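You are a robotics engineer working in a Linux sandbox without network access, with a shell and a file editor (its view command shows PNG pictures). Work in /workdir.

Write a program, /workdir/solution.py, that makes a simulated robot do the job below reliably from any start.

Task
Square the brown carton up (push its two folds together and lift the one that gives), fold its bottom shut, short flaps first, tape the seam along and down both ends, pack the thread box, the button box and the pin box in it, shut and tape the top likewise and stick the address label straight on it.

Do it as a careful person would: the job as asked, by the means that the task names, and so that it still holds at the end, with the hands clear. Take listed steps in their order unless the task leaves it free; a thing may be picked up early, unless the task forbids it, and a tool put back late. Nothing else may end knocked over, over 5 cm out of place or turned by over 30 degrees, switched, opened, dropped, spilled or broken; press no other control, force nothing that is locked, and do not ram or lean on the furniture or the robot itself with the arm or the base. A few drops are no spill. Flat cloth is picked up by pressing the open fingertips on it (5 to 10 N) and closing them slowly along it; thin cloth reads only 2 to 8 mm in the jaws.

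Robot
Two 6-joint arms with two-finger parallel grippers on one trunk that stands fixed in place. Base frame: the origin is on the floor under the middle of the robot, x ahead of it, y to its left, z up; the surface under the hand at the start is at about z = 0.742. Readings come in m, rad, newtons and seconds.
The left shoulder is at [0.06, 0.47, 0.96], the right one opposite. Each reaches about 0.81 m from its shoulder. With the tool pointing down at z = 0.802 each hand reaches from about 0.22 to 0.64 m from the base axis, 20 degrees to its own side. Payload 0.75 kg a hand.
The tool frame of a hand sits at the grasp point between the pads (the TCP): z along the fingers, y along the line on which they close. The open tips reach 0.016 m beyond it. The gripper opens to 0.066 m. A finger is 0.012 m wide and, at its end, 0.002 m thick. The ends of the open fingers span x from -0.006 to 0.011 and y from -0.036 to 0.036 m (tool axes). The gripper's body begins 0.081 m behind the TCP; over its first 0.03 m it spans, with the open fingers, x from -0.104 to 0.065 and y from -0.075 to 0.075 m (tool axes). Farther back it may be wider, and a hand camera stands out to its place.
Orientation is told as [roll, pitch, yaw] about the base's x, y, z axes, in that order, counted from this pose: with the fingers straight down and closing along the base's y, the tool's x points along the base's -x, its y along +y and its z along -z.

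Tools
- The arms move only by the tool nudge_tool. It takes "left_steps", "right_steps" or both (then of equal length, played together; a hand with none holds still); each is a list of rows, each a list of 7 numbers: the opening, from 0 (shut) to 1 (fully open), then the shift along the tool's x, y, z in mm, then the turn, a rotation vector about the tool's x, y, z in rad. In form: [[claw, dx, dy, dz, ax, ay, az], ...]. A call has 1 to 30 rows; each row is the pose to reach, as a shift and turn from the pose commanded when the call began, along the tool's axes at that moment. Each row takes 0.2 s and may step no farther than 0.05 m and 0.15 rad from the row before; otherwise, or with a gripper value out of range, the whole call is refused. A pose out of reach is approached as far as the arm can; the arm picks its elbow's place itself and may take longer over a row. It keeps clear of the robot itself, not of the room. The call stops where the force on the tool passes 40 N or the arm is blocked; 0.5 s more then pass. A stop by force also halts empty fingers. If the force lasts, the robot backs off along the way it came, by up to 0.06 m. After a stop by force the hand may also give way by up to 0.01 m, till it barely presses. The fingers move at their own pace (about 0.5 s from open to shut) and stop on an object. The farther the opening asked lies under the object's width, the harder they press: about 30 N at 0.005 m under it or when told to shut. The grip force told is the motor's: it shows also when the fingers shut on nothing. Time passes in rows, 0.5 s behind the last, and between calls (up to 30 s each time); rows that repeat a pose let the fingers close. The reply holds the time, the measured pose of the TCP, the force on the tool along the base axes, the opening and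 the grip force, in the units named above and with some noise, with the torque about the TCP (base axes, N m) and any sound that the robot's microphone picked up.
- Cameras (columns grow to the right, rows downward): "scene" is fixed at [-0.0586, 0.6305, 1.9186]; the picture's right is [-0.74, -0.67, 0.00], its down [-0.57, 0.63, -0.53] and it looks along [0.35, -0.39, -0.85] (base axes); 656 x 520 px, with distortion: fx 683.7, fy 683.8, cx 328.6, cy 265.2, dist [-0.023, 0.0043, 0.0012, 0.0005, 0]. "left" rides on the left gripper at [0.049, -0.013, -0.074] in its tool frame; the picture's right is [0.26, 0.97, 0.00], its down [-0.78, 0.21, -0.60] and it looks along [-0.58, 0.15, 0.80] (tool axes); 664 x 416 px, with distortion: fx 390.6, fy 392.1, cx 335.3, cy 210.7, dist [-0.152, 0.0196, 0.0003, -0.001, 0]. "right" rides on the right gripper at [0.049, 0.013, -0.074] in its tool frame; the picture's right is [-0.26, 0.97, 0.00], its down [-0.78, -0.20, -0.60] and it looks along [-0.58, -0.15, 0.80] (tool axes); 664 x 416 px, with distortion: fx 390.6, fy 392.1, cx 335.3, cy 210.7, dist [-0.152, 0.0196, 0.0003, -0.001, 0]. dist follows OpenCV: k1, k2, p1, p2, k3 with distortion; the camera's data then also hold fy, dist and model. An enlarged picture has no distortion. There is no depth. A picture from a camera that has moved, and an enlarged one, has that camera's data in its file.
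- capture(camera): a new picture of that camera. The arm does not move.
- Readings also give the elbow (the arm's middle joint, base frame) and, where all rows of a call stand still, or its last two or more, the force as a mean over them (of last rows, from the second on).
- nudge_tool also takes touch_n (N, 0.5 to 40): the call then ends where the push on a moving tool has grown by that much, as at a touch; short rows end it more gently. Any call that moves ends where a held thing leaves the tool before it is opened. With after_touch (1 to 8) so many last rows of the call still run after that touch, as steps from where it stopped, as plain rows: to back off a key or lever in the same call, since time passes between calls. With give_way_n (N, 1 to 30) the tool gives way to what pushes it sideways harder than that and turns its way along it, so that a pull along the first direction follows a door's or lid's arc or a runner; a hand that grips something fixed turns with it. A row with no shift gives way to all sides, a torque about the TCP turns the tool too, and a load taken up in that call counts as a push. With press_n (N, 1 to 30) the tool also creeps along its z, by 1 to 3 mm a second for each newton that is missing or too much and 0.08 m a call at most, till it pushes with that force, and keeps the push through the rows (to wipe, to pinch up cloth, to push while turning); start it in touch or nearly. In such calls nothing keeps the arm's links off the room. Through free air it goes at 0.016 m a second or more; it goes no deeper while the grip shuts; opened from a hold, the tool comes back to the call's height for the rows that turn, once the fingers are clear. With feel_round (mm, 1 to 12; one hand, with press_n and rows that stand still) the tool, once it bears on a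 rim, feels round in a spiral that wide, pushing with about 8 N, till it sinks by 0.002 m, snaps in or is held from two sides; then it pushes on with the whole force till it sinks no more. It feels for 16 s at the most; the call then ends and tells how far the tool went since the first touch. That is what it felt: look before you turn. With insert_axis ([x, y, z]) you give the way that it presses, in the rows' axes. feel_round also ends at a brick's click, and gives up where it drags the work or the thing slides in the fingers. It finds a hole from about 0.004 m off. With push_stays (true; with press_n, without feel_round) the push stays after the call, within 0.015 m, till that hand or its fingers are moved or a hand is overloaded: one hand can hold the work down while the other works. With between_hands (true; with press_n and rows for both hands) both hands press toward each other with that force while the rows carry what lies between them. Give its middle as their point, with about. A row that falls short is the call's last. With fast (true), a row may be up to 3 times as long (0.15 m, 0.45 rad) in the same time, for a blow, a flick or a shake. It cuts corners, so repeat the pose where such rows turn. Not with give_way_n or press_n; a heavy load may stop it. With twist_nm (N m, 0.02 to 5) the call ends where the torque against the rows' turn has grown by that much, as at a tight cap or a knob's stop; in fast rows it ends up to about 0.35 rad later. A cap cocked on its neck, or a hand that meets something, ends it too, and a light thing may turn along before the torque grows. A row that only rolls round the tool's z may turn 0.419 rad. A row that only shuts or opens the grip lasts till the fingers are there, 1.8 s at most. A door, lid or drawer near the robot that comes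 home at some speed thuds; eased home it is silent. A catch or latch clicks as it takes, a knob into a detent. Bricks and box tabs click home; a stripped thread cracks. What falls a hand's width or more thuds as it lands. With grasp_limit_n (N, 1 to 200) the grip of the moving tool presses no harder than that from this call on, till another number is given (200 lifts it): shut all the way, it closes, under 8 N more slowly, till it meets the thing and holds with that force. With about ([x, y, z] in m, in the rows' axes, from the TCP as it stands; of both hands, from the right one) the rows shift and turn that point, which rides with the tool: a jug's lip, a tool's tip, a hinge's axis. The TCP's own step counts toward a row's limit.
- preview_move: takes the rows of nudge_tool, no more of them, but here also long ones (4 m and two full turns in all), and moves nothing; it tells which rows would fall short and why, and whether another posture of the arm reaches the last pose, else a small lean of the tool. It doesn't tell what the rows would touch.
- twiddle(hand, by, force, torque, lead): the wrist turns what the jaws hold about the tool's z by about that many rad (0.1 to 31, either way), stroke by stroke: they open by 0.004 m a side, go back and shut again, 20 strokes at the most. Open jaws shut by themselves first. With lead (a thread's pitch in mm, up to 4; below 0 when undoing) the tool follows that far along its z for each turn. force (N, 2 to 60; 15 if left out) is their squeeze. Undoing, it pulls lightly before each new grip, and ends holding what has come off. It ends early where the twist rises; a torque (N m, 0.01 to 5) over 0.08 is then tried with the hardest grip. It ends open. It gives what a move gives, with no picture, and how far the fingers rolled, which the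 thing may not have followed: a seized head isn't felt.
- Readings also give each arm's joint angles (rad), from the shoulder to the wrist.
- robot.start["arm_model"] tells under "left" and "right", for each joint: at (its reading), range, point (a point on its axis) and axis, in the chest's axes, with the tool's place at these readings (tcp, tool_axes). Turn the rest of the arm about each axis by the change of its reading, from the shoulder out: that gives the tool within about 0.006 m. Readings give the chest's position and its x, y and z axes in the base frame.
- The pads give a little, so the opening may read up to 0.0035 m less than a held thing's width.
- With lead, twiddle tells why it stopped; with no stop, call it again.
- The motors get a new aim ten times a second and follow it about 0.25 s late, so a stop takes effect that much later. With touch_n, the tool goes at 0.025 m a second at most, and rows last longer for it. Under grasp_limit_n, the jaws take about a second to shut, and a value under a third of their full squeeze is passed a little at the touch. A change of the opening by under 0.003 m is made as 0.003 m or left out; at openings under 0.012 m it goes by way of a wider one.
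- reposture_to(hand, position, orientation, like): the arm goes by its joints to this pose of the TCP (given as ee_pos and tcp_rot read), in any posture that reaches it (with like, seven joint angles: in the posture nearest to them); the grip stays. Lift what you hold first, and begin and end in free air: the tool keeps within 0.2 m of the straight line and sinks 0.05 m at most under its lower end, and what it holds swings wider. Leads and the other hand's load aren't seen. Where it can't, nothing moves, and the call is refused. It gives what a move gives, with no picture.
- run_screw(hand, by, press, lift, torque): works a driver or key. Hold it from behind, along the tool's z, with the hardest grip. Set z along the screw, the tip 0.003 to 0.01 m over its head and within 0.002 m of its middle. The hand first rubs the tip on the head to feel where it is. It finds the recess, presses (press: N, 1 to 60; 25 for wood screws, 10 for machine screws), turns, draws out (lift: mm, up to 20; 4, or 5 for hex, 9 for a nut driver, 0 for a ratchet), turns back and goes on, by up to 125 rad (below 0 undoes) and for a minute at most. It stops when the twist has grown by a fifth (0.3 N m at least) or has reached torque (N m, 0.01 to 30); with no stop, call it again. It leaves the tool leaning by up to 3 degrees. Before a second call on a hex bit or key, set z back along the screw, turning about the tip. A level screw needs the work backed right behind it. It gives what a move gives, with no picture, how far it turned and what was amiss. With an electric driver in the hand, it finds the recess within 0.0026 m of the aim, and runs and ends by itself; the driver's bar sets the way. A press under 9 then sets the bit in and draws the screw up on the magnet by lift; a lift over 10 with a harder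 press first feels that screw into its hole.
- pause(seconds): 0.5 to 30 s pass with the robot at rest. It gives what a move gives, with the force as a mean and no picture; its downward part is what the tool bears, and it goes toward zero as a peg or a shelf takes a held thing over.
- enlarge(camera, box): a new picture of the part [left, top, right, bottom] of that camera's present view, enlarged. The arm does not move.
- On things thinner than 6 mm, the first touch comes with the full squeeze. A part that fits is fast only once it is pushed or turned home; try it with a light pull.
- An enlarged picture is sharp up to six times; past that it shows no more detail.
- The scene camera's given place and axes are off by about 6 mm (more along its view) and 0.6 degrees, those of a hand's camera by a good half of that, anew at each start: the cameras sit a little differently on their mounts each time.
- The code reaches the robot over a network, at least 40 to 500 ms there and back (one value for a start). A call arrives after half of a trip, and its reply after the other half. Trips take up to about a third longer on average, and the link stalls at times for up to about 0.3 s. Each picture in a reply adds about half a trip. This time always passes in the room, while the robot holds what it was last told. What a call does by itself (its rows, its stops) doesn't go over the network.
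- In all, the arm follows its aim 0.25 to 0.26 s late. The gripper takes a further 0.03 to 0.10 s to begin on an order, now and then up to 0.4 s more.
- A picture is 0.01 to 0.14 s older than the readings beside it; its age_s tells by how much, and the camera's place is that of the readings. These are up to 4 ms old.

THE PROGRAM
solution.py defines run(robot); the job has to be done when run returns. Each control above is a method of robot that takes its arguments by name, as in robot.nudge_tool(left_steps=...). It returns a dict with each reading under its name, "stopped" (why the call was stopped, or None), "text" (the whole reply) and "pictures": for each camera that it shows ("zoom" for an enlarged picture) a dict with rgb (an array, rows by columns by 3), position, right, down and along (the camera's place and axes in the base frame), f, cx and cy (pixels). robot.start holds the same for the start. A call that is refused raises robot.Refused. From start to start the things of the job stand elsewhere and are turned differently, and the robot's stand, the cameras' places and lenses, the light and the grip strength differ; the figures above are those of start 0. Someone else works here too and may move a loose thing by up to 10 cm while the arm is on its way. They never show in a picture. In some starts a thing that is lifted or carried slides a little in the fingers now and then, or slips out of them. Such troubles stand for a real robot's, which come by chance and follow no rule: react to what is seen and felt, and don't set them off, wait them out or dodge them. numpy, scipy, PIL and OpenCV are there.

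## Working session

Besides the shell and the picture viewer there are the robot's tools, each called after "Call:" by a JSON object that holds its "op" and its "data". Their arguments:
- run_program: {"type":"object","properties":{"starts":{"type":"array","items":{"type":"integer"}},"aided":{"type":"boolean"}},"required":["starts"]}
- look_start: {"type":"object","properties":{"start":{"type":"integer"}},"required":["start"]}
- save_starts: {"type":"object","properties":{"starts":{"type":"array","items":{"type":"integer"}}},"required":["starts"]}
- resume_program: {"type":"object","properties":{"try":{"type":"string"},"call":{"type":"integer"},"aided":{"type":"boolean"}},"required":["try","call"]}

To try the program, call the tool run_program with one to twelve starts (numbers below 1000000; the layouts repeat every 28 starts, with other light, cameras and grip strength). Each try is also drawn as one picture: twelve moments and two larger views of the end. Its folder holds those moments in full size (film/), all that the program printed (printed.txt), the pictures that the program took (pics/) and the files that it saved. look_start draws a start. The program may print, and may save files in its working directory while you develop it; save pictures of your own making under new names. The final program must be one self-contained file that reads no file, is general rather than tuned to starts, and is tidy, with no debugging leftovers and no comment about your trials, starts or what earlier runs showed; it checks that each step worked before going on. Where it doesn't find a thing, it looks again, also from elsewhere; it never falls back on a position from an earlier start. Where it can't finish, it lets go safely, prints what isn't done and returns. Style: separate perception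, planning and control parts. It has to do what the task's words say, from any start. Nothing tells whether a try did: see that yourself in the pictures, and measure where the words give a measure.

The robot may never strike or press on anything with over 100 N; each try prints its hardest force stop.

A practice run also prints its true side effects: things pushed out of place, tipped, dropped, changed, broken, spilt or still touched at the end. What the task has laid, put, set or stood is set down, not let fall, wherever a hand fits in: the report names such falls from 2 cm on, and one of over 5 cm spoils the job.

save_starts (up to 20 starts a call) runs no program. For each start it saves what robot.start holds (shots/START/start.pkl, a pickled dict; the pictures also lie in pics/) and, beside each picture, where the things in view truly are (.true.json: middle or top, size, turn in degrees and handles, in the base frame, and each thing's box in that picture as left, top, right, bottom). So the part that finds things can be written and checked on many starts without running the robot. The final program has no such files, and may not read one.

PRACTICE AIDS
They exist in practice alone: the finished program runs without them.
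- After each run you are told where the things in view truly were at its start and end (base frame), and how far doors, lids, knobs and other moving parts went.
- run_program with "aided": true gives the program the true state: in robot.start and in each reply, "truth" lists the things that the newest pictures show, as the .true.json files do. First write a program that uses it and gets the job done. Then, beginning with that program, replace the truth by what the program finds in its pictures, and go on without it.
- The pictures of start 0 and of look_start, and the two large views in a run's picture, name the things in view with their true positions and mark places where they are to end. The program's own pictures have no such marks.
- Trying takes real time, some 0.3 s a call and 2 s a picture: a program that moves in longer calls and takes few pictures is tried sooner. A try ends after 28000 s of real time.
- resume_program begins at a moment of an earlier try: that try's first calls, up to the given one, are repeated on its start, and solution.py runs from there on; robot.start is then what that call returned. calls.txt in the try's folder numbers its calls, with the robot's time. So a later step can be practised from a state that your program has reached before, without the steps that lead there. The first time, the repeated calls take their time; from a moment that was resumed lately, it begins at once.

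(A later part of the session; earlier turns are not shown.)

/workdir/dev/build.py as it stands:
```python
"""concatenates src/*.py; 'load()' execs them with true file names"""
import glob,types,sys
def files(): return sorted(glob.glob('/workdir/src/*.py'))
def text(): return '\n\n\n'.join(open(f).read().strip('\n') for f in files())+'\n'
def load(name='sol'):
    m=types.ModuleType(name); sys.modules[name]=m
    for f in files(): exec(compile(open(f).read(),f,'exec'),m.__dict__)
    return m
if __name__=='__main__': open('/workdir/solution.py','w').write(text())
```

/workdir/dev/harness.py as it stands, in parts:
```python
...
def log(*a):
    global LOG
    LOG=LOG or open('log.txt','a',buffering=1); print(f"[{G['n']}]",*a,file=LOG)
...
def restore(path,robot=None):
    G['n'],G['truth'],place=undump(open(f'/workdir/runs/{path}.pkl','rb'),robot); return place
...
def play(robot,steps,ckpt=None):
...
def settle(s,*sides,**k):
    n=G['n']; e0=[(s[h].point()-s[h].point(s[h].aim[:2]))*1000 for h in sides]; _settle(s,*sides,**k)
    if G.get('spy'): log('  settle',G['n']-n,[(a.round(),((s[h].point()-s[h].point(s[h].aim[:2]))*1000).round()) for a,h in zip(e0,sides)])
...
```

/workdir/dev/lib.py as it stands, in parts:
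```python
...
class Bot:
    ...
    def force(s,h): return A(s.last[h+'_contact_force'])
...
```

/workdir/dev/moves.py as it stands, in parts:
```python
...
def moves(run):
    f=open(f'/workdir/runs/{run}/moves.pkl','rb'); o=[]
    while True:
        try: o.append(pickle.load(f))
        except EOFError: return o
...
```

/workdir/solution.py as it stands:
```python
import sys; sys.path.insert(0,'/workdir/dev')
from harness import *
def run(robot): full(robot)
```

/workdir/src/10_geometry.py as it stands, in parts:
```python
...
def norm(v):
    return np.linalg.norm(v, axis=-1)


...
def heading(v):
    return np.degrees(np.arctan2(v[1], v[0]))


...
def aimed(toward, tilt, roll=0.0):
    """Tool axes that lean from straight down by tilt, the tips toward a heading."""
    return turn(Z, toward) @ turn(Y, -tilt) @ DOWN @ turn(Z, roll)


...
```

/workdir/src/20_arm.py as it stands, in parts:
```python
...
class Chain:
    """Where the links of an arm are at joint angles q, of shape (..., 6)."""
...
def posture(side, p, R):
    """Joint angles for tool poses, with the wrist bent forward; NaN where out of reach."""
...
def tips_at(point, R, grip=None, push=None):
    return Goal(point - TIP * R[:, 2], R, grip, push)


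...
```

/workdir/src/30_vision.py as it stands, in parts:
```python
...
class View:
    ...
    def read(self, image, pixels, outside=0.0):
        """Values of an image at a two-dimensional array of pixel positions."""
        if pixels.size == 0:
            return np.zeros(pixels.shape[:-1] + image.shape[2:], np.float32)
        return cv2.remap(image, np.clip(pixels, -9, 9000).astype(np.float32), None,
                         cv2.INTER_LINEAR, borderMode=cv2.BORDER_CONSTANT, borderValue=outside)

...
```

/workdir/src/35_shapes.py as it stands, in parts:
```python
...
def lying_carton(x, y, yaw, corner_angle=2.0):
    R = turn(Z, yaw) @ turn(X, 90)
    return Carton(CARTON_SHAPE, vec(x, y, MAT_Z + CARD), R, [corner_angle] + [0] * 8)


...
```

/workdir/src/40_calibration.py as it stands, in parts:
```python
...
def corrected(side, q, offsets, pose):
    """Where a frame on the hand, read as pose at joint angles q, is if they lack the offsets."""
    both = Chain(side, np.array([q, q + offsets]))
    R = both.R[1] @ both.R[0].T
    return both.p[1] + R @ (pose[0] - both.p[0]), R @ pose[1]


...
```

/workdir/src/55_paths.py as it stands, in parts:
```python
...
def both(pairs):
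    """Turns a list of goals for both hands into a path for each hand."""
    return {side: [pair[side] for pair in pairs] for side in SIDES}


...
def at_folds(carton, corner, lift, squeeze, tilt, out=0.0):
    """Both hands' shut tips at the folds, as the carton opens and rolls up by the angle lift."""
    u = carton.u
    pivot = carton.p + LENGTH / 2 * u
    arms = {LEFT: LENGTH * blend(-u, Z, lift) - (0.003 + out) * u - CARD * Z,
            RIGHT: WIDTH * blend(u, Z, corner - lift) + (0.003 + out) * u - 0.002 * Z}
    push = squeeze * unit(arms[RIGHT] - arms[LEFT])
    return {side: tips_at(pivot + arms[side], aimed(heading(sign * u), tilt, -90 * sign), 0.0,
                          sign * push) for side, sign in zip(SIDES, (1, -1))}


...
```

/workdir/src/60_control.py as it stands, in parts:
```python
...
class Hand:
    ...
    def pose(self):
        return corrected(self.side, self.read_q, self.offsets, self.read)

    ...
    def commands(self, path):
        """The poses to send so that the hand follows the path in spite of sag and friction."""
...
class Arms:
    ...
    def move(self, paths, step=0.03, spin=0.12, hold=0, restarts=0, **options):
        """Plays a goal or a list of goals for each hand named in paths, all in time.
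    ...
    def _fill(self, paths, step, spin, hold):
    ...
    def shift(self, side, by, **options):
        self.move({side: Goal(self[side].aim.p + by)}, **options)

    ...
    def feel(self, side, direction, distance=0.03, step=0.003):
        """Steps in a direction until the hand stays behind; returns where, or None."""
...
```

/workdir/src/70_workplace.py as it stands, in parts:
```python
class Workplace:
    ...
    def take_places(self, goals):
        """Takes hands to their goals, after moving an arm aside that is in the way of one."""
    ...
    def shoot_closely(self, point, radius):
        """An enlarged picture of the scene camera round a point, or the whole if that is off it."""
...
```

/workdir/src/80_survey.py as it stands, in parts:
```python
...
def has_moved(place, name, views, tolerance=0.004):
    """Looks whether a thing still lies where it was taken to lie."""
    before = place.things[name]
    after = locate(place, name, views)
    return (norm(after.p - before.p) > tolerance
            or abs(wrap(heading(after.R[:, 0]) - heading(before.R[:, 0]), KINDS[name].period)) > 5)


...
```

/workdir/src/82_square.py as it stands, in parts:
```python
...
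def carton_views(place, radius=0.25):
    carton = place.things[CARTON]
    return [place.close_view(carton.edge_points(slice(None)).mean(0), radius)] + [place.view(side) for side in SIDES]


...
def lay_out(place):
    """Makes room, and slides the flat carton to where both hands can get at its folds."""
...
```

```bash
cd /workdir; cat > /tmp/a.py <<'E'
import sys; sys.path.insert(0,'/workdir/dev')
from harness import *
place=restore('074_start15/1')
arms=place.arms
for (x,y,yaw) in ((.54,.116,-99.1),(.552,.116,-102.9),(.519,.11,-108.5),(.48,.195,-90.6),(.42,.1,-90)):
    carton=lying_carton(x,y,yaw); u=carton.u
    ready=at_folds(carton,2,0,0,24,.007)
    for s in SIDES: arms[s].aim=ready[s].by(push=ZERO); arms[s].rubbing=np.zeros(6); arms[s].bias=np.zeros(6)
    paths=both([{LEFT: ready[LEFT].by(0.007 * u, push=squeeze * u - 3 * Z), RIGHT: ready[RIGHT].by(lift * Z - 0.007 * u, push=-squeeze * u)}
                    for squeeze, lift in ((3, 0), (14, 0), (14, 0.008), (18, 0.012), (18, 0.02), (14, 0.03))])
    paths=arms._fill(paths,.002,.12,0)
    print(x,y,yaw)
    for s in SIDES:
        c=arms[s].commands(paths[s]); H=arms[s]
        print(s,[round(norm(corrected(s,posture(s,k.p,k.R),H.offsets,k[:2])[0]-k.goal.p)*1000) for k in c])
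    print([round(norm(k.goal.push)) for k in c])
E
python3 /tmp/a.py; grep -n "blocked" runs/0*/log.txt | cut -c1-200 | head -20; sed -n 100,116p runs/074_start15/calls.txt | cut -c1-200
```

```text
0.54 0.116 -99.1
left [13, 14, 16, 19, 36, 53, 71, 71, 71, 71, 71, 81, 91, 91, 91, 91, 91, 65, 60, 56, 53, 50]
right [12, 13, 15, 17, 31, 46, 60, 63, 62, 62, 61, 69, 76, 75, 75, 75, 75, 62, 56, 54, 52, 50]
[1, 2, 2, 3, 7, 10, 14, 14, 14, 14, 14, 16, 18, 18, 18, 18, 18, 17, 16, 16, 15, 14]
0.552 0.116 -102.9
left [14, 14, 17, 20, 39, 58, 77, 77, 77, 77, 77, 88, 99, 99, 99, 99, 99, 69, 64, 60, 57, 54]
right [12, 13, 14, 16, 30, 44, 58, 60, 59, 59, 59, 65, 71, 71, 71, 71, 71, 60, 54, 52, 50, 48]
[1, 2, 2, 3, 7, 10, 14, 14, 14, 14, 14, 16, 18, 18, 18, 18, 18, 17, 16, 16, 15, 14]
0.519 0.11 -108.5
left [14, 13, 15, 18, 36, 55, 74, 74, 74, 74, 74, 84, 94, 94, 94, 94, 94, 65, 61, 57, 54, 51]
right [10, 11, 12, 13, 25, 36, 48, 48, 47, 47, 47, 52, 56, 56, 56, 56, 56, 50, 45, 42, 40, 39]
[1, 2, 2, 3, 7, 10, 14, 14, 14, 14, 14, 16, 18, 18, 18, 18, 18, 17, 16, 16, 15, 14]
0.48 0.195 -90.6
left [10, 9, 11, 13, 24, 35, 47, 47, 47, 47, 47, 53, 60, 60, 60, 60, 60, 45, 39, 37, 34, 32]
right [13, 14, 16, 18, 35, 51, 68, 71, 70, 70, 69, 78, 86, 85, 85, 84, 84, 69, 62, 60, 58, 56]
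[1, 2, 2, 3, 7, 10, 14, 14, 14, 14, 14, 16, 18, 18, 18, 18, 18, 17, 16, 16, 15, 14]
0.42 0.1 -90
left [9, 9, 9, 11, 21, 31, 41, 41, 41, 41, 41, 47, 52, 52, 52, 52, 52, 42, 35, 33, 31, 29]
right [12, 11, 12, 13, 25, 36, 48, 51, 50, 50, 50, 55, 61, 61, 61, 61, 61, 51, 45, 43, 41, 40]
[1, 2, 2, 3, 7, 10, 14, 14, 14, 14, 14, 16, 18, 18, 18, 18, 18, 17, 16, 16, 15, 14]
runs/009_start15/log.txt:28:   ! 18 ['stopped in row 3 (right hand): the arm was blocked (hand on something outside); the commanded pose is now the measured one']
runs/017_start15/log.txt:24:   ! 40 ['stopped in row 2 (left hand): the arm was blocked; the commanded pose is now the measured one']
runs/017_start15/log.txt:47:   ! 78 ['stopped in row 1 (left hand): the arm was blocked; the commanded pose is now the measured one']
runs/017_start15/log.txt:50:   ! 79 ['stopped in row 8 (left hand): the arm was blocked; the commanded pose is now the measured one']
runs/033_start15/log.txt:19:   ! 182 ['stopped in row 3 (left hand): the arm was blocked; the commanded pose is now the measured one']
runs/033_start15/log.txt:24:   ! 184 ['stopped in row 10 (left hand): the arm was blocked; the commanded pose is now the measured one']
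runs/074_start15/log.txt:14:[112] !! stopped in row 15 (left hand): the arm was blocked; the commanded pose is now the measured one
runs/074_start15/log.txt:15:[112] Trying again, as stopped in row 15 (left hand): the arm was blocked; the commanded pose is now the measured one.
runs/074_start15/log.txt:20:[152] !! stopped in row 15 (left hand): the arm was blocked (hand on something outside); the commanded pose is now the measured one
runs/074_start15/log.txt:21:[152] Trying again, as stopped in row 15 (left hand): the arm was blocked (hand on something outside); the commanded pose is now the measured one.
runs/074_start15/log.txt:29:[209] !! stopped in row 14 (left hand): the arm was blocked (hand on something outside); the commanded pose is now the measured one
runs/074_start15/log.txt:30:[209] Trying again, as stopped in row 14 (left hand): the arm was blocked (hand on something outside); the commanded pose is now the measured one.
runs/074_start15/log.txt:35:[248] !! stopped in row 14 (left hand): the arm was blocked (hand on something outside); the commanded pose is now the measured one
runs/074_start15/log.txt:36:[248] Trying again, as stopped in row 14 (left hand): the arm was blocked (hand on something outside); the commanded pose is now the measured one.
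runs/074_start15/log.txt:41:[291] !! stopped in row 15 (left hand): the arm was blocked; the commanded pose is now the measured one
runs/074_start15/log.txt:42:[291] Trying again, as stopped in row 15 (left hand): the arm was blocked; the commanded pose is now the measured one.
runs/074_start15/log.txt:48:[334] !! stopped in row 15 (left hand): the arm was blocked; the commanded pose is now the measured one
runs/074_start15/log.txt:49:[334] Trying again, as stopped in row 15 (left hand): the arm was blocked; the commanded pose is now the measured one.
runs/074_start15/log.txt:52:[347] TROUBLE 2 stopped in row 15 (left hand): the arm was blocked; the commanded pose is now the measured one ['<lambda>:86', 'square_carton:45', 'persist:26']
100 221.5 s nudge_tool
101 222.4 s nudge_tool
102 223.2 s nudge_tool
103 223.9 s nudge_tool
104 224.7 s nudge_tool
105 225.5 s nudge_tool
106 226.3 s nudge_tool
107 227.1 s nudge_tool
108 227.9 s nudge_tool
109 228.7 s nudge_tool
110 229.4 s nudge_tool
111 230.2 s nudge_tool
112 233.7 s nudge_tool
113 234.7 s nudge_tool
114 236.5 s nudge_tool
115 238.3 s nudge_tool
116 239.3 s nudge_tool
```

```bash
cd /workdir; cut -c1-200 runs/017_start15/log.txt | head -70; echo; cut -c1-200 runs/021_start15/log.txt | head -50; grep -n "def squ\|def start\|def open" -A28 dev/steps.py | head -80
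```

```text
===== 24 14 0.001
       lw=2 ([0.463, 0.07, 0.744], -90.0, 0)
[8] settled l p[0.464  0.1862 0.7743] e[1 0 2] r[-1  0  0] F[ 4 -3 -6] g0 | r p[ 0.4633 -0.186   0.773 ] e[ 0  0 -1] r[0 0 0] F[1 0 4] g0 | 
      feel left [0.4649 0.1864 0.7592] 7.6 [-8.6  5.4 13.6]
[16] hover l p[0.4644 0.1872 0.7591] e[-1  1  0] r[0 0 1] F[ 1 -1 -7] g0 | 
      feel right [ 0.4621 -0.1849  0.7564] 3.9 [-8.8 -6.1 13.9]
[24] hover r p[ 0.4612 -0.1853  0.7562] e[-1  0 -1] r[0 0 0] F[ 7  3 -6] g0 | 
[28] step l p[0.4655 0.1869 0.7616] e[1 1 2] r[0 0 0] F[ 1 -1 -4] g0 | r p[ 0.4627 -0.1808  0.7578] e[ 1 -1  0] r[0 0 0] F[-9 -5  3] g0 | 
[29] step l p[0.4655 0.1869 0.7617] e[1 1 3] r[0 0 0] F[ 2 -1 -5] g0 | r p[ 0.4645 -0.1771  0.7584] e[ 2 -2  1] r[0 0 0] F[-9 -6  3] g0 | 
[30] step l p[0.4656 0.1869 0.7619] e[1 1 3] r[0 0 0] F[ 3 -2 -4] g0 | r p[ 0.4646 -0.1717  0.7579] e[ 3 -2  1] r[0 0 0] F[-9 -6  3] g0 | 
[31] step l p[0.4665 0.1878 0.762 ] e[2 1 3] r[0 0 0] F[ 1 -1 -4] g0 | r p[ 0.4658 -0.1696  0.7582] e[ 4 -5  1] r[0 0 0] F[-9 -8  3] g0 | 
[32] step l p[0.4676 0.1898 0.762 ] e[3 3 3] r[0 0 1] F[ 2  0 -4] g0 | r p[ 0.4677 -0.1676  0.7581] e[ 6 -8  1] r[-1  0 -1] F[-10  -9   4] g0 | 
       lw=2 ([0.465, 0.082, 0.744], -90.0, 0)
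[35] F8 z0 l p[0.4674 0.1908 0.762 ] e[3 4 3] r[0 0 1] F[-2  9 -3] g0 | r p[ 0.4681 -0.1667  0.7579] e[0 1 0] r[ 0 -1  1] F[ -3 -10   0] g0 | 
       lw=2 rw=2 ([0.465, 0.083, 0.744], -90.0, 0)
[36] F14 z0 l p[0.4673 0.1905 0.7623] e[2 4 3] r[0 0 0] F[-1 14  0] g0 | r p[ 0.4676 -0.1672  0.7577] e[0 0 0] r[0 0 1] F[ -2 -15   1] g0 | 
       lw=2 rw=2 ([0.465, 0.083, 0.744], -90.0, 0)
[37] F14 z0.008 l p[0.4673 0.19   0.7626] e[2 4 3] r[0 0 0] F[-1 15  0] g0 | r p[ 0.4652 -0.1674  0.7616] e[-3  0 -4] r[0 0 1] F[  1 -12  -8] g0 | 
       lw=2 rw=2 ([0.464, 0.082, 0.745], -90.0, 1)
[38] F22 z0.008 l p[0.4665 0.1905 0.7628] e[2 4 4] r[0 0 0] F[ 6 20 -1] g0 | r p[ 0.4668 -0.1674  0.7634] e[-1  0 -3] r[0 0 1] F[  6 -17  -6] g0 | 
       lw=2 rw=2 ([0.464, 0.083, 0.746], -90.0, 1)
[39] F22 z0.02 l p[0.4665 0.1904 0.7629] e[2 4 4] r[0 0 0] F[ 5 20 -1] g0 | r p[ 0.4665 -0.1667  0.7746] e[-1  1 -4] r[0 0 1] F[  3 -19  -8] g0 | 
       lw=2 rw=2 ([0.464, 0.083, 0.749], -90.0, 3)
   ! 40 ['stopped in row 2 (left hand): the arm was blocked; the commanded pose is now the measured one']
[40] F28 z0.03 l p[0.4666 0.1902 0.7627] e[0 0 0] r[0 0 0] F[-2  1  0] g0 | r p[ 0.4663 -0.1658  0.7844] e[0 0 0] r[0 0 0] F[-5 -2  3] g0 | 
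       lw=2 rw=2 ([0.464, 0.082, 0.744], -90.0, 0)
===== 24 24 0.005
       lw=2 rw=2 ([0.464, 0.08, 0.744], -91.0, 0)
[49] settled l p[0.465  0.1952 0.7728] e[-1 -1  0] r[ 0  0 -1] F[ 3  0 -6] g0 | r p[ 0.4576 -0.1772  0.7725] e[-2  1  0] r[0 0 1] F[-3  1  6] g0 | 
      feel left [0.4672 0.1959 0.759 ] 4.4 [-11.6   7.9  11.1]
[56] hover l p[0.4687 0.1959 0.7613] e[2 0 2] r[0 0 0] F[-3  1 -3] g0 | 
      feel right [ 0.4596 -0.1699  0.7569] 5.3 [-4.2  0.7  9.1]
[64] hover r p[ 0.4596 -0.1714  0.7587] e[ 0 -2 -3] r[0 1 0] F[ 0  0 -7] g0 | 
[68] step l p[0.4694 0.1953 0.7631] e[ 2 -1  4] r[0 0 0] F[ 2 -1 -3] g0 | r p[ 0.4605 -0.1654  0.7642] e[1 0 2] r[ 0 -1  0] F[-7 -5  3] g0 | 
[69] step l p[0.4701 0.1957 0.7631] e[3 0 4] r[0 0 0] F[ 2 -1 -3] g0 | r p[ 0.4613 -0.1615  0.7631] e[ 2 -2  1] r[0 0 0] F[-9 -5  2] g0 | 
[70] step l p[0.4711 0.1974 0.7631] e[4 2 4] r[0 0 0] F[ 2  0 -4] g0 | r p[ 0.4623 -0.1596  0.7621] e[ 2 -5  0] r[0 0 0] F[-9 -7  3] g0 | 
[71] step l p[0.4722 0.1991 0.7632] e[5 3 4] r[0 0 0] F[ 2  2 -3] g0 | r p[ 0.4651 -0.1579  0.7619] e[ 5 -8  0] r[ 0  0 -1] F[-9 -8  5] g0 | 
       lw=2 rw=2 ([0.468, 0.092, 0.744], -90.0, 0)
[74] F8 z0 l p[0.4725 0.1992 0.7633] e[5 3 4] r[0 0 0] F[ 0 10 -2] g0 | r p[ 0.4639 -0.1576  0.7626] e[-1  0  1] r[ 0 -1  1] F[ -6 -10   4] g0 | 
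       lw=2 rw=2 ([0.468, 0.092, 0.745], -91.0, 0)
[75] F14 z0 l p[0.4735 0.1993 0.7635] e[6 3 4] r[ 0 -1  0] F[-1 16  0] g0 | r p[ 0.464  -0.1578  0.7624] e[-1  0  0] r[ 0 -1  2] F[ -5 -17   4] g0 | 
       lw=2 rw=2 ([0.469, 0.092, 0.745], -91.0, 0)
[76] F14 z0.008 l p[0.4732 0.1988 0.7636] e[6 3 5] r[ 0 -1  0] F[-1 17  1] g0 | r p[ 0.4626 -0.1579  0.7651] e[-3  0 -5] r[0 0 1] F[  2 -12  -8] g0 | 
       lw=3 rw=3 ([0.468, 0.091, 0.744], -91.0, 0)
[77] F22 z0.008 l p[0.4731 0.1989 0.7636] e[6 3 5] r[ 0 -1  0] F[ 5 20 -2] g0 | r p[ 0.4631 -0.1582  0.7657] e[-2  0 -4] r[0 0 1] F[  6 -17  -9] g0 | 
       lw=4 rw=4 ([0.468, 0.091, 0.744], -91.0, 0)
   ! 78 ['stopped in row 1 (left hand): the arm was blocked; the commanded pose is now the measured one']
[78] F22 z0.02 l p[0.4731 0.1988 0.7633] e[0 0 0] r[0 0 0] F[-1  0  0] g0 | r p[ 0.463  -0.1578  0.7667] e[0 0 0] r[0 0 0] F[-1 -1  1] g0 | 
       lw=4 rw=4 ([0.468, 0.091, 0.744], -91.0, 0)
   ! 79 ['stopped in row 8 (left hand): the arm was blocked; the commanded pose is now the measured one']
[79] F28 z0.03 l p[0.4723 0.1981 0.7618] e[0 0 0] r[0 0 0] F[-4  2  0] g0 | r p[ 0.4675 -0.1562  0.7984] e[0 0 0] r[0 0 0] F[ 0 -1  3] g0 | 
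       lw=7 rw=7 ([0.469, 0.09, 0.75], -90.0, 4)
CKPT open call 80

[82] 16 0 l p[0.4725 0.1971 0.7649] e[ 0 -1  3] r[0 0 0] F[-9 15  3] g0 | r p[ 0.4676 -0.1547  0.7984] e[ 0 -1  0] r[0 0 0] F[-10 -18   4] g0 | 
       lw=18 rw=18 ([0.469, 0.089, 0.745], -90.0, 1)
[84] 25 0 l p[0.4729 0.1972 0.7631] e[ 0 -1  2] r[ 0  0 -1] F[3 8 3] g0 | r p[ 0.469  -0.1474  0.8184] e[ 1 -1 -1] r[0 0 0] F[ 6 -6 -3] g0 | 
       lw=26 rw=26 ([0.469, 0.089, 0.744], -90.0, 0)
[86] 40 0 l p[0.4737 0.1976 0.7614] e[ 1 -2  1] r[ 0  0 -1] F[1 6 2] g0 | r p[ 0.468  -0.1278  0.8498] e[0 0 1] r[0 0 1] F[ 4 -5 -2] g0 | 
       lw=42 rw=42 ([0.469, 0.087, 0.744], -90.0, 0)
[88] 55 0 l p[0.4742 0.1975 0.7626] e[ 2 -4  3] r[0 0 0] F[3 4 6] g0 | r p[ 0.4661 -0.0999  0.8745] e[-2  3  2] r[0 0 1] F[ 1 -4 -2] g0 | 
       lw=59 rw=59 ([0.468, 0.085, 0.745], -90.0, 1)
[90] 70 0 l p[0.4747 0.1968 0.7666] e[ 2 -5  7] r[-1  0  0] F[ 1  4 12] g0 | r p[ 0.4637 -0.0658  0.8902] e[-4  5  1] r[0 0 0] F[-8 -8  4] g0 | 
       lw=77 rw=77 ([0.467, 0.084, 0.747], -91.0, 2)
[92] 85 12 l p[0.4704 0.1919 0.7995] e[-2 -5 -1] r[0 0 0] F[10 -1 -8] g0 | r p[ 0.4633 -0.0607  0.8916] e[-5  3  0] r[0 0 1] F[-8 -9  1] g0 | 
       lw=89 rw=89 ([0.464, 0.081, 0.764], -90.0, 12)
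[94] 100 25 l p[0.4689 0.1753 0.8427] e[-4 -8 -1] r[ 0  0 -1] F[ 1  2 -9] g0 | r p[ 0.4615 -0.0541  0.893 ] e[-6  5  0] r[0 0 1] F[-10  -8   2] g0 | 
       lw=106 rw=106 ([0.463, 0.072, 0.786], -90.0, 25)
[96] 115 40 l p[0.4665 0.1481 0.8858] e[-6 -7 -2] r[ 0  1 -1] F[ 1  1 -7] g0 | r p[ 0.4609 -0.0528  0.8936] e[-7  6  1] r[0 0 1] F[-7 -7  0] g0 | 
       lw=122 rw=122 ([0.461, 0.059, 0.807], -91.0, 39)
[98] 128 53 l p[0.4687 0.1174 0.9148] e[-4 -5 -4] r[ 0  0 -1] F[ 1  2 -6] g0 | r p[ 0.4613 -0.0517  0.8957] e[-7  7  3] r[0 0 1] F[-3 -4  0] g0 | 
       lw=135 rw=135 ([0.461, 0.041, 0.823], -93.0, 51)
[100] 138 63 l p[0.4835 0.1048 0.9348] e[11 12 -3] r[1 0 1] F[-10  14   1] g0 | r p[ 0.4701 -0.0609  0.8948] e[ 2 -2  2] r[0 0 0] F[ 3 -4  0] g0 | 
       lw=135 rw=135 ([0.474, 0.04, 0.834], -97.0, 59)
CKPT over call 101
[103] 125 50 l p[0.4693 0.1232 0.9121] e[-3 -7  0] r[ 0  0 -1] F[13 -6 -3] g0 | r p[ 0.4637 -0.0541  0.8948] e[-4  5  2] r[0 0 1] F[3 1 2] g0 | 
       lw=132 rw=132 ([0.462, 0.046, 0.821], -92.0, 49)
[105] 112 30 l p[0.4712 0.1707 0.8587] e[-1 -5  0] r[ 0  0 -1] F[2 1 3] g0 | r p[ 0.4625 -0.038   0.8955] e[-5  4  0] r[0 0 0] F[-10  -9   1] g0 | 
       lw=117 rw=117 ([0.463, 0.071, 0.794], -92.0, 30)
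[107] 102 15 l p[0.4708 0.1925 0.8102] e[-2 -4  0] r[ 0  0 -1] F[3 0 2] g0 | r p[ 0.4649 -0.0273  0.8951] e[-3  4 -1] r[ 0 -1  1] F[-1 -1  4] g0 | 
       lw=106 rw=106 ([0.463, 0.081, 0.769], -91.0, 15)
[109] 96 4 l p[0.4758 0.1999 0.781 ] e[ 3 -3  9] r[0 1 2] F[-13   5  22] g0 | r p[ 0.4672 -0.0181  0.8963] e[-1  1  0] r[ 0 -1  0] F[-9 -8  3] g0 | 
       lw=96 rw=96 ([0.463, 0.081, 0.744], -91.0, 0)
[111] 90 0 l p[0.482  0.1987 0.7779] e[ 9 -4 20] r[-1  2  3] F[-17   8  32] g0 | r p[ 0.4652 -0.0226  0.8951] e[-3  1 -1] r[0 0 0] F[ 2  2 -5] g0 | 
       lw=94 rw=94 ([0.463, 0.08, 0.744], -91.0, 0)
[113] 80 0 l p[0.4812 0.1969 0.7751] e[ 9 -6 16] r[-1  0  2] F[-3  2 10] g0 | r p[ 0.466  -0.0458  0.8943] e[-2  2  0] r[0 0 1] F[11  9 -4] g0 | 
       lw=85 rw=85 ([0.463, 0.08, 0.744], -91.0, 0)
      released lw=83 rw=83 ([0.463, 0.08, 0.744], -91.0, 0)
      10s lw=83 rw=83 ([0.463, 0.08, 0.744], -91.0, 0)
CKPT rest call 115
```

```bash
cd /workdir; cat > dev/mz.py <<'E'
"""mz.py RUN n0 n1: aim and true tcp per call"""
import sys; sys.path.insert(0,'/workdir/dev')
from harness import *
f=open(f'/workdir/runs/{sys.argv[1]}/moves.pkl','rb')
while True:
    try: d=pickle.load(f)
    except EOFError: break
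    if int(sys.argv[2])<=d['n']<=int(sys.argv[3]):
        a=Chain(d['side'],d['aim']).p; r=Chain(d['side'],d['read']+d['off']).p
        print(d['n'],d['side'][0],'aim',(a*1000).round(1),'err',((r-a)*1000).round(1),'push',d['push'].round(),'rub',d['rub'].round(1),'bias',(d['bias']*1000).round())
E
python3 dev/mz.py 074_start0 107 122; python3 dev/mz.py 074_start0 141 156;  python3 dev/mz.py 074_start0 174 194
```

```text
107 l aim [481.5 311.5 768.6] err [-0.5 -0.   1.2] push [0. 0. 0.] rub [ 1. -1.  1.  1.  1. -1.] bias [ 3. -1.  4. -3. -0.  2.]
107 r aim [478.8 -61.5 774.9] err [2.3 1.2 1.6] push [0. 0. 0.] rub [-1. -1. -1. -1. -1. -1.] bias [-1.  7. -8. -3.  3.  4.]
108 l aim [481.5 311.5 768.6] err [ 0.6  0.6 -0.7] push [0. 0. 0.] rub [-1.  1. -1.  1. -1. -1.] bias [ 2.  1.  3.  0. -2.  2.]
108 r aim [478.8 -61.5 774.9] err [-0.3 -0.7 -0. ] push [0. 0. 0.] rub [-1. -1.  1.  1.  1. -1.] bias [-2.  7. -5.  1.  5.  2.]
109 l aim [481.5 311.5 765.6] err [ 1.  -0.2 -0.3] push [0. 0. 0.] rub [-1.   1.  -1.  -0.3 -1.   0.9] bias [ 2.  1.  3.  0. -2.  2.]
110 l aim [481.5 311.5 762.6] err [ 1.3 -0.6  0.8] push [0. 0. 0.] rub [-1.  1. -1. -1. -1.  1.] bias [ 2.  1.  3.  0. -2.  2.]
111 l aim [481.5 311.5 759.6] err [ 0.9 -1.4  1.2] push [0. 0. 0.] rub [-1.  1. -1. -1. -1.  1.] bias [ 2.  1.  3.  0. -2.  2.]
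112 l aim [481.5 311.5 756.6] err [ 1.3 -0.4  1.1] push [0. 0. 0.] rub [-1.  1. -1. -1. -1.  1.] bias [ 2.  1.  3.  0. -2.  2.]
113 l aim [481.5 311.5 753.6] err [ 1.8 -0.2  1.9] push [0. 0. 0.] rub [-1.  1. -1. -1. -1.  1.] bias [ 2.  1.  3.  0. -2.  2.]
114 l aim [481.5 311.5 750.6] err [ 1.9 -0.7  5.1] push [0. 0. 0.] rub [-1.  1. -1. -1. -1.  1.] bias [ 2.  1.  3.  0. -2.  2.]
115 l aim [481.5 311.5 756. ] err [-0.5 -0.4 -0.7] push [ 0.  0. -3.] rub [-1. -1.  0.  1.  1. -1.] bias [ 2.  1.  3.  0. -2.  2.]
116 r aim [478.8 -61.5 771.9] err [ 0.4 -0.6  0.5] push [0. 0. 0.] rub [-1.   0.9  0.9  1.  -0.7 -1. ] bias [-2.  7. -5.  1.  5.  2.]
117 r aim [478.8 -61.5 768.9] err [-2.  -2.6 -3.2] push [0. 0. 0.] rub [-1.   1.   0.9  1.  -1.  -1. ] bias [-2.  7. -5.  1.  5.  2.]
118 r aim [478.8 -61.5 765.9] err [-2.3 -2.8 -4. ] push [0. 0. 0.] rub [-1.   1.   0.7  1.  -1.  -1. ] bias [-2.  7. -5.  1.  5.  2.]
119 r aim [478.8 -61.5 762.9] err [-2.4 -3.  -3.7] push [0. 0. 0.] rub [-1.   1.   0.6  1.  -1.  -1. ] bias [-2.  7. -5.  1.  5.  2.]
120 r aim [478.8 -61.5 759.9] err [-1.9 -2.5 -3.1] push [0. 0. 0.] rub [-1.   1.   0.4  1.  -1.  -1. ] bias [-2.  7. -5.  1.  5.  2.]
121 r aim [478.8 -61.5 756.9] err [-1.3 -1.7 -0.8] push [0. 0. 0.] rub [-1.   1.   0.1  1.  -1.  -1. ] bias [-2.  7. -5.  1.  5.  2.]
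122 l aim [480.2 311.1 756.5] err [-0.4  0.1  0.7] push [0. 0. 0.] rub [-1.  -1.   1.  -0.7 -0.8 -0. ] bias [ 2.  1.  3.  0. -2.  2.]
141 l aim [481.2 310.9 768.6] err [-0.3 -0.9  0.4] push [0. 0. 0.] rub [ 1. -1.  1. -1.  1.  1.] bias [ 0.  4. -3.  3.  3. -2.]
141 r aim [477.6 -62.  774.9] err [-0.5  0.1 -0.1] push [0. 0. 0.] rub [ 1.  1. -1. -1.  1.  1.] bias [ 1. -3.  6. -2. -3.  3.]
142 l aim [481.2 310.9 765.6] err [-1.2 -0.3 -1.6] push [0. 0. 0.] rub [ 1.   1.   0.9 -1.  -0.9  1. ] bias [ 0.  4. -3.  3.  3. -2.]
143 l aim [481.2 310.9 762.6] err [-1.7  0.7 -2.5] push [0. 0. 0.] rub [ 1.   1.   0.7 -1.  -1.   1. ] bias [ 0.  4. -3.  3.  3. -2.]
144 l aim [481.2 310.9 759.6] err [-2.5  0.9 -2.5] push [0. 0. 0.] rub [ 1.   1.   0.6 -1.  -1.   1. ] bias [ 0.  4. -3.  3.  3. -2.]
145 l aim [481.2 310.9 756.6] err [-2.2  0.9 -0.8] push [0. 0. 0.] rub [ 1.   1.   0.4 -1.  -1.   1. ] bias [ 0.  4. -3.  3.  3. -2.]
146 l aim [481.2 310.9 753.6] err [-2.4  1.3  1.3] push [0. 0. 0.] rub [ 1.   1.   0.1 -1.  -1.   1. ] bias [ 0.  4. -3.  3.  3. -2.]
147 l aim [481.2 310.9 756. ] err [-1.8  0.8 -0.6] push [ 0.  0. -3.] rub [ 1.   0.4  0.8  0.8  0.2 -0.5] bias [ 0.  4. -3.  3.  3. -2.]
148 r aim [477.6 -62.  771.9] err [1.9 1.4 3. ] push [0. 0. 0.] rub [ 1.   1.  -1.  -0.3 -0.7 -0.1] bias [ 1. -3.  6. -2. -3.  3.]
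149 r aim [477.6 -62.  768.9] err [0.1 1.4 1.4] push [0. 0. 0.] rub [ 1.   1.  -1.   0.5 -1.  -1. ] bias [ 1. -3.  6. -2. -3.  3.]
150 r aim [477.6 -62.  765.9] err [0.3 3.3 3.1] push [0. 0. 0.] rub [ 1.  1. -1.  1. -1. -1.] bias [ 1. -3.  6. -2. -3.  3.]
151 r aim [477.6 -62.  762.9] err [0.1 3.8 3.7] push [0. 0. 0.] rub [ 1.  1. -1.  1. -1. -1.] bias [ 1. -3.  6. -2. -3.  3.]
152 r aim [477.6 -62.  759.9] err [0.1 3.4 2.9] push [0. 0. 0.] rub [ 1.  1. -1.  1. -1. -1.] bias [ 1. -3.  6. -2. -3.  3.]
153 r aim [477.6 -62.  756.9] err [0.2 3.4 3.2] push [0. 0. 0.] rub [ 1.  1. -1.  1. -1. -1.] bias [ 1. -3.  6. -2. -3.  3.]
154 r aim [477.6 -62.  753.9] err [-0.5  3.   2.4] push [0. 0. 0.] rub [ 1.  1. -1.  1. -1. -1.] bias [ 1. -3.  6. -2. -3.  3.]
155 r aim [477.6 -62.  750.9] err [0.4 3.8 6. ] push [0. 0. 0.] rub [ 1.  1. -1.  1. -1. -1.] bias [ 1. -3.  6. -2. -3.  3.]
156 l aim [479.2 311.5 756. ] err [-0.3  1.3  0.1] push [0. 0. 0.] rub [ 1.  -1.   0.4  1.   1.  -1. ] bias [ 0.  4. -3.  3.  3. -2.]
174 l aim [480.5 311.1 768.6] err [0.  0.2 1.9] push [0. 0. 0.] rub [ 1. -1. -1. -1.  1.  1.] bias [ 2.  3.  3. -2. -4.  1.]
175 l aim [480.5 311.1 768.6] err [-0.6  0.6 -0.8] push [0. 0. 0.] rub [-1.  1. -1.  1.  1. -1.] bias [ 1.  5.  0. -0. -4. -0.]
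176 l aim [480.5 311.1 765.6] err [-1.5 -0.3 -1.5] push [0. 0. 0.] rub [-1.   1.  -1.  -0.3 -0.9  0.9] bias [ 1.  5.  0. -0. -4. -0.]
177 l aim [480.5 311.1 762.6] err [ 0.9 -1.7 -0.5] push [0. 0. 0.] rub [-1.  1. -1. -1. -1.  1.] bias [ 1.  5.  0. -0. -4. -0.]
178 l aim [480.5 311.1 759.6] err [ 1.4 -1.6 -0.5] push [0. 0. 0.] rub [-1.  1. -1. -1. -1.  1.] bias [ 1.  5.  0. -0. -4. -0.]
179 l aim [480.5 311.1 756.6] err [ 1.1 -1.6 -0.6] push [0. 0. 0.] rub [-1.  1. -1. -1. -1.  1.] bias [ 1.  5.  0. -0. -4. -0.]
180 l aim [480.5 311.1 753.6] err [ 1.2 -1.   1.7] push [0. 0. 0.] rub [-1.  1. -1. -1. -1.  1.] bias [ 1.  5.  0. -0. -4. -0.]
181 l aim [480.5 311.1 750.6] err [ 1.3 -1.5  4.9] push [0. 0. 0.] rub [-1.  1. -1. -1. -1.  1.] bias [ 1.  5.  0. -0. -4. -0.]
182 l aim [480.5 311.1 755.9] err [ 0.7 -1.1 -0.1] push [ 0.  0. -3.] rub [-1. -1. -0.  1.  1. -1.] bias [ 1.  5.  0. -0. -4. -0.]
183 r aim [478.1 -61.9 771.9] err [-1.  -1.1 -0.1] push [0. 0. 0.] rub [-1.   1.   0.9  1.  -1.  -1. ] bias [ 1. -3.  6. -2. -3.  3.]
184 r aim [478.1 -61.9 768.9] err [-1.  -0.9  1.4] push [0. 0. 0.] rub [-1.   1.   0.9  1.  -1.  -1. ] bias [ 1. -3.  6. -2. -3.  3.]
185 r aim [478.1 -61.9 765.9] err [-1.9 -1.9 -1.8] push [0. 0. 0.] rub [-1.   1.   0.7  1.  -1.  -1. ] bias [ 1. -3.  6. -2. -3.  3.]
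186 r aim [478.1 -61.9 762.9] err [-3.  -2.4 -2.7] push [0. 0. 0.] rub [-1.   1.   0.6  1.  -1.  -1. ] bias [ 1. -3.  6. -2. -3.  3.]
187 r aim [478.1 -61.9 759.9] err [-3.1 -2.5 -2.4] push [0. 0. 0.] rub [-1.   1.   0.4  1.  -1.  -1. ] bias [ 1. -3.  6. -2. -3.  3.]
188 r aim [478.1 -61.9 756.9] err [-2.  -2.8 -0.3] push [0. 0. 0.] rub [-1.   1.   0.1  1.  -1.  -1. ] bias [ 1. -3.  6. -2. -3.  3.]
189 r aim [478.1 -61.9 753.9] err [-0.3 -1.5  2.3] push [0. 0. 0.] rub [-1.   1.  -0.2  1.  -1.  -1. ] bias [ 1. -3.  6. -2. -3.  3.]
190 r aim [478.1 -61.9 762. ] err [ 0.6 -0.6  1.4] push [0. 0. 0.] rub [-1.  -1.   0.5 -1.   1.   1. ] bias [ 1. -3.  6. -2. -3.  3.]
191 r aim [478.1 -61.9 762. ] err [ 1.  -1.3  0.6] push [0. 0. 0.] rub [ 1.  1. -1. -1. -1.  1.] bias [ 2. -1.  5. -4. -4.  4.]
192 r aim [478.1 -61.9 762. ] err [-1.4  1.3 -0.6] push [0. 0. 0.] rub [ 1.  1. -1.  1.  1. -1.] bias [ 3.  3. -0. -1. -1.  3.]
193 r aim [478.1 -61.9 762. ] err [-1.5 -0.4 -2.4] push [0. 0. 0.] rub [-1.  1. -1. -1.  1. -1.] bias [ 1.  3. -0. -2. -1.  3.]
194 l aim [480.5 304.1 755.9] err [ 0.3 -3.2  1.6] push [ -0. -14.  -3.] rub [ 1.  -0.6 -0.7  1.   0.6 -1. ] bias [ 1.  5.  0. -0. -4. -0.]
194 r aim [478.1 -54.9 792. ] err [-0.9  5.6  4.8] push [ 0. 14.  0.] rub [-1.  -1.  -0.8 -1.   1.   1. ] bias [ 1.  3. -0. -2. -1.  3.]
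```

```bash
cd /workdir; sed -n 1,30p dev/model.py | cut -c1-220; grep -v 'recognise' runs/061_start*/log.txt | cut -c1-220 | head -60
```

```text
from lib import *
from scipy.spatial import ConvexHull
import cv2, itertools
def box(x,y,z): return A(list(itertools.product(x,y,z)),float)
def hand_parts(side,g):
    h=g*.033; P={}
    for s in (-1,1):
        P[f'finger{s}']=np.vstack([box((-.003,.009),(s*h,s*(h+.002)),(.016,)),box((-.027,.028),(s*h,s*(h+.02)),(-.054,)),box((-.02,.02),(s*h,s*(h+.022)),(-.078,))])
    c=-.013 if side=='left' else .013
    P['rail']=box((-.03,.032),(-.075,.075),(-.106,-.078)); P['cam']=box((.03,.066),(c-.012,c+.012),(-.094,-.070))
    P['d405']=box((-.118,-.06),(-.022,.022),(-.14,-.092)); P['mount']=box((-.06,-.03),(-.02,.02),(-.135,-.085)); P['wrist']=box((-.032,.04),(-.035,.035),(-.22,-.106))
    return P
def arm_parts(side,p,R,g):
    P={side[0]+':'+k:v@R.T+p for k,v in hand_parts(side,g).items()}
    q=ik(side,p,R)
    if q is not None:
        Ra=rv([0,0,q[0]]); U=Ra@rv([0,q[1]+.196,0]); F=Ra@rv([0,q[1]+q[2],0]); E=SH[side]+.3058*U[:,2]
        P[side[0]+':upper']=box((-.025,.025),(-.03,.03),(0,.3))@U.T+SH[side]
        P[side[0]+':fore']=box((-.025,.025),(-.025,.025),(-.02,.2))@F.T+E; P[side[0]+':fore2']=box((-.035,.035),(-.035,.035),(.2,.32))@F.T+E
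    return P
def obox(c,size,R): s=A(size)/2; return box((-s[0],s[0]),(-s[1],s[1]),(-s[2],s[2]))@R.T+c
_F={}
def sep(a,b):
    """lower bound of distance (negative: overlap) between convex point sets, by separating axes"""
    def axes(v):
        H=ConvexHull(v); n=np.unique(np.round(H.equations[:,:3],3),axis=0); return n
    na,nb=axes(a),axes(b); N=np.vstack([na,nb,np.cross(na[:,None],nb[None]).reshape(-1,3),a.mean(0)-b.mean(0)])
    L=np.linalg.norm(N,axis=1); N=N[L>1e-3]/L[L>1e-3,None]; pa,pb=a@N.T,b@N.T
    return max((pa.min(0)-pb.max(0)).max(),(pb.min(0)-pa.max(0)).max())
def clash(P,Q,lim=.01):
[107] settled |l [477 309 768] e[-2 -1  0] r[0 0 0] F[ 8 -1 -7] g0 |r [485 -65 774] e[ 0 -1  0] r[0 0 0] F[10  8 -6] g0
[112] left touch 0.7409351707726805
[120] right touch 0.7422687531523104
[124] hover |l [476 308 756] e[-3 -1  0] r[0 0 0] F[-1  1  7] g0 |r [488 -63 766] e[3 0 4] r[ 0 -1  0] F[-12 -10   4] g0
[126] F3 z0 |l [478 305 755] e[-1  2  0] r[0 0 1] F[-10   8   9] g0 |r [478 -49 765] e[-7  7  3] r[1 0 0] F[-14 -10   3] g0
[126]    true  lw=2 rw=2 ([0.481, 0.202, 0.744], -91.0, 0)
[128] F8 z0 |l [480 303 755] e[1 0 0] r[0 0 0] F[-4 10  4] g0 |r [480 -50 765] e[-5  6  3] r[0 0 0] F[ 2 -5  0] g0
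[128]    true  lw=2 rw=2 ([0.482, 0.2, 0.744], -91.0, 0)
[130] F14 z0 |l [480 302 755] e[1 0 0] r[0 0 0] F[-1 15  2] g0 |r [480 -51 765] e[-5  6  3] r[0 0 0] F[ -1 -12  -1] g0
[130]    true  lw=2 rw=2 ([0.482, 0.2, 0.744], -91.0, 0)
[132] F14 z0.004 |l [480 301 755] e[ 1 -1  0] r[0 0 0] F[-2 14  2] g0 |r [479 -51 765] e[-5  5 -1] r[0 0 0] F[10 -5 -8] g0
[132]    true  lw=2 rw=2 ([0.482, 0.199, 0.744], -91.0, 0)
[134] F14 z0.008 |l [480 301 755] e[ 1 -2  0] r[0 0 0] F[-4 14  2] g0 |r [479 -52 766] e[-6  5 -4] r[0 0 0] F[12 -2 -9] g0
[134]    true  lw=3 rw=3 ([0.482, 0.198, 0.744], -91.0, 0)
[136] F18 z0.012 |l [479 300 755] e[ 0 -2  0] r[ 0  0 -1] F[-4 18  1] g0 |r [479 -52 772] e[-5  5 -2] r[0 0 0] F[16 -4 -7] g0
[136]    true  lw=5 rw=5 ([0.481, 0.198, 0.744], -91.0, 0)
[138] F18 z0.02 |l [478 299 755] e[-1 -3  0] r[ 0  0 -1] F[-4 17  0] g0 |r [478 -52 778] e[-6  4 -4] r[0 1 0] F[  3 -13  -7] g0
[138]    true  lw=8 rw=8 ([0.48, 0.197, 0.744], -91.0, 0)
[140] F14 z0.03 |l [477 298 755] e[-2 -4  0] r[ 0  0 -1] F[-7 14  2] g0 |r [479 -51 791] e[-5  5 -1] r[0 0 0] F[ 4 -6 -6] g0
[140]    true  lw=13 rw=13 ([0.48, 0.196, 0.744], -91.0, 0)
[140] CKPT open t=0 real=137
[142] (16, 0, 12, 24) |l [477 298 755] e[-2 -5 -1] r[ 0  0 -1] F[-1 11 -9] g0 |r [482 -50 796] e[-3  1 -1] r[0 0 0] F[-11 -19   2] g0
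[142]    true  lw=14 rw=14 ([0.481, 0.196, 0.745], -90.0, 0)
[144] (25, 0, 10, 26) |l [476 297 756] e[-3 -6  0] r[ 0  0 -1] F[3 8 0] g0 |r [482 -45 813] e[-2 -1 -4] r[0 0 0] F[ 1 -7 -6] g0
[144]    true  lw=23 rw=23 ([0.48, 0.195, 0.745], -90.0, 0)
[146] (40, 0, 8, 32) |l [476 298 755] e[-3 -6  0] r[ 0  0 -1] F[-1  6  3] g0 |r [484 -26 847] e[ 0 -1  0] r[0 0 0] F[ 2 -4 -3] g0
[146]    true  lw=40 rw=40 ([0.481, 0.194, 0.745], -90.0, 1)
[148] (55, 0, 6, 38) |l [474 299 754] e[-5 -7 -1] r[ 0  0 -1] F[-4  3  3] g0 |r [482   2 875] e[-1  3  4] r[ 0 -1  0] F[-11 -14   3] g0
[148]    true  lw=57 rw=57 ([0.479, 0.193, 0.745], -90.0, 1)
[150] (70, 0, 5, 40) |l [476 300 754] e[-3 -6  0] r[ 0  0 -1] F[-2  2  2] g0 |r [480  34 890] e[-3  2  2] r[0 0 0] F[-14 -14   2] g0
[150]    true  lw=72 rw=72 ([0.479, 0.194, 0.745], -91.0, 1)
[152] (85, 12, 4, 40) |l [476 298 794] e[-3 -4 -2] r[-1  0 -1] F[10  0 -9] g0 |r [479  41 892] e[-4  2  2] r[0 0 0] F[-14 -17   0] g0
[152]    true  lw=86 rw=86 ([0.479, 0.194, 0.766], -91.0, 13)
[154] (100, 25, 4, 40) |l [478 282 839] e[-1 -6  0] r[-1  0 -1] F[ 0  1 -8] g0 |r [479  47 893] e[-4  4  2] r[0 0 0] F[-16 -16   0] g0
[154]    true  lw=102 rw=102 ([0.479, 0.187, 0.788], -92.0, 26)
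[156] (115, 40, 4, 40) |l [476 252 883] e[-3 -7  0] r[ 0  0 -1] F[ 1  1 -7] g0 |r [479  48 895] e[-4  5  4] r[0 0 1] F[2 0 0] g0
[156]    true  lw=118 rw=118 ([0.479, 0.171, 0.81], -92.0, 41)
[158] (128, 53, 4, 40) |l [476 218 914] e[-4 -8  0] r[-1  0 -1] F[ 1  0 -6] g0 |r [478  49 892] e[-5  5  1] r[0 0 0] F[-1 -2 -4] g0
[158]    true  lw=132 rw=132 ([0.478, 0.155, 0.825], -93.0, 55)
[160] (138, 63, 4, 40) |l [482 200 932] e[2 3 0] r[0 0 0] F[-2  5 -4] g0 |r [487  42 893] e[ 4 -1  3] r[ 0  0 -1] F[ 8  2 -2] g0
[160]    true  lw=135 rw=135 ([0.486, 0.149, 0.837], -92.0, 63)
[164] (125, 50, 3, 40) |l [479 229 909] e[-1 -6  2] r[ 0 -1 -1] F[-2  1  1] g0 |r [478  49 893] e[-5  5  2] r[0 0 0] F[-1 -1 -1] g0
[164]    true  lw=127 rw=127 ([0.479, 0.162, 0.823], -95.0, 52)
[166] (112, 30, 2, 42) |l [478 276 853] e[-1 -4 -1] r[ 0  0 -1] F[-6  1  2] g0 |r [478  65 898] e[-5  5  4] r[0 0 0] F[-16 -17   0] g0
[166]    true  lw=114 rw=114 ([0.476, 0.184, 0.795], -94.0, 30)
[168] (102, 15, 1, 46) |l [479 299 804] e[ 0 -1 -1] r[0 0 0] F[-2  0  3] g0 |r [481  74 898] e[-2  2  4] r[ 0 -1  0] F[ 0 -3  3] g0
[168]    true  lw=101 rw=101 ([0.482, 0.195, 0.768], -90.0, 14)
[170] (96, 4, 0, 48) |l [481 309 766] e[ 2  1 -1] r[ 0 -1  0] F[-8  0  5] g0 |r [485  82 898] e[ 3 -1  4] r[ 0 -1  0] F[-13 -12   2] g0
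[170]    true  lw=91 rw=91 ([0.483, 0.195, 0.744], -90.0, 0)
[172] (90, 0, 0, 46) |l [480 307 754] e[1 0 0] r[0 0 0] F[-7  1  5] g0 |r [484  77 897] e[ 2 -1  2] r[0 0 0] F[-9 -8 -3] g0
[172]    true  lw=91 rw=91 ([0.483, 0.195, 0.744], -90.0, 0)
[174] out |l [480 342 764] e[1 0 0] r[0 0 0] F[10  0 -8] g0 |r [485  31 903] e[ 1  0 -1] r[0 0 0] F[18 14 -2] g0
[174]    true  lw=91 rw=91 ([0.483, 0.195, 0.744], -90.0, 0)
[175] CKPT sq t=0 real=187
```

```bash
cd /workdir; python3 - <<'E'
import re
s=open('src/55_paths.py').read()
s=s.replace('''    return {side: tips_at(pivot + arms[side], aimed(heading(sign * u), tilt, -90 * sign), 0.0,
                          sign * push) for side, sign in zip(SIDES, (1, -1))}''','''    turns = {LEFT: aimed(heading(u), max(tilt, 40), -90), RIGHT: aimed(heading(-u), tilt, 90)}
    return {side: tips_at(pivot + arms[side], turns[side], 0.0, sign * push)
            for side, sign in zip(SIDES, (1, -1))}''')
open('src/55_paths.py','w').write(s)
E
cat > solution.py <<'E'
import sys; sys.path.insert(0,'/workdir/dev')
from harness import *
def ang(place):
    place.shoot_closely(place.things[CARTON].p,.05); T=G['seen']
    return [t['now'] for n,t in T.items() if 'now' in t and 'left wall' in n or 'right wall' in n and 'now' in t][:1], T.get('brown carton',{}).get('tilt')
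def fine(arms,side,z):
    for _ in range(6):
        e=z-arms[side].pose[0][2]
        if abs(e)<.0005: break
        arms.shift(side,np.clip(.7*e,-.002,.002)*Z)
def exp(place):
    arms=place.arms
    lay_out(place)
    for hl,hr in ((0,.0067),(0,.004),(0,.009),(.002,.0067),(0,.0055),(0,.008)):
        carton=place.things[CARTON]; u=carton.u
        ready=at_folds(carton,2,0,0,24,.007)
        place.take_places({side: goal.by(0.05 * Z) for side, goal in ready.items()})
        has_moved(place,CARTON,carton_views(place))
        carton=place.things[CARTON]; u=carton.u
        ready=at_folds(carton,2,0,0,24,.007)
        ready[RIGHT]=ready[RIGHT].by(-.006*Z)
        arms.move({side: goal.by(0.010 * Z) for side, goal in ready.items()})
        arms.settle(*SIDES)
        zs={}
        for side,above in zip(SIDES,(hl,hr)):
            touch=arms.feel(side,-Z); log('touch',side,((touch-ready[side].p)*1000).round(1)); zs[side]=touch[2]
            ready[side]=ready[side]._replace(p=vec(*ready[side].p[:2], touch[2] + above))
            arms.move({side: ready[side].by(push=-3 * Z if side == LEFT and not hl else ZERO)})
        arms.move({RIGHT: ready[RIGHT].by(-.012*u)},step=.003)
        fine(arms,RIGHT,zs[RIGHT]+hr)
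        if hl: fine(arms,LEFT,zs[LEFT]+hl)
        r0=arms[RIGHT].aim; l0=arms[LEFT].aim
        log('TRIAL',hl,hr,ang(place),[round((arms[s].pose[0][2]-zs[s])*1000,1) for s in SIDES])
        for F,lift in ((4,0),(8,.002),(11,.005),(14,.008),(14,.014),(16,.018)):
            try: arms.move({LEFT:l0.by(push=F*u+l0.push),RIGHT:r0.by(lift*Z,push=-F*u)},step=.002,hold=3)
            except Stopped: break
            a=ang(place)
            log('  ',F,lift,a,[round((arms[s].pose[0][2]-zs[s])*1000,1) for s in SIDES],[(arms[s].force@u).round() for s in SIDES])
            if a[0] and a[0][0]>5.5: break
        arms.move({LEFT:l0,RIGHT:r0.by(.003*Z)},step=.003)
        arms.move({LEFT:[l0.by(-.008*u+.003*Z,push=ZERO),l0.by(-.008*u+.05*Z,push=ZERO)],RIGHT:[r0.by(.012*u+.003*Z),r0.by(.012*u+.05*Z)]},step=.01)
        a=ang(place); log('released',a)
        if a[0] and a[0][0]>2.6:
            g=r0.by(-.06*u+.003*Z)
            arms.move({RIGHT:[g.by(.05*Z),g.by(.02*Z),g.by(push=-3*Z),g.by(.05*Z,push=ZERO)]},step=.012); log('flattened',ang(place))
def run(robot): play(robot,[exp],'074_start15/1')
E
```

```text
(no output)
```

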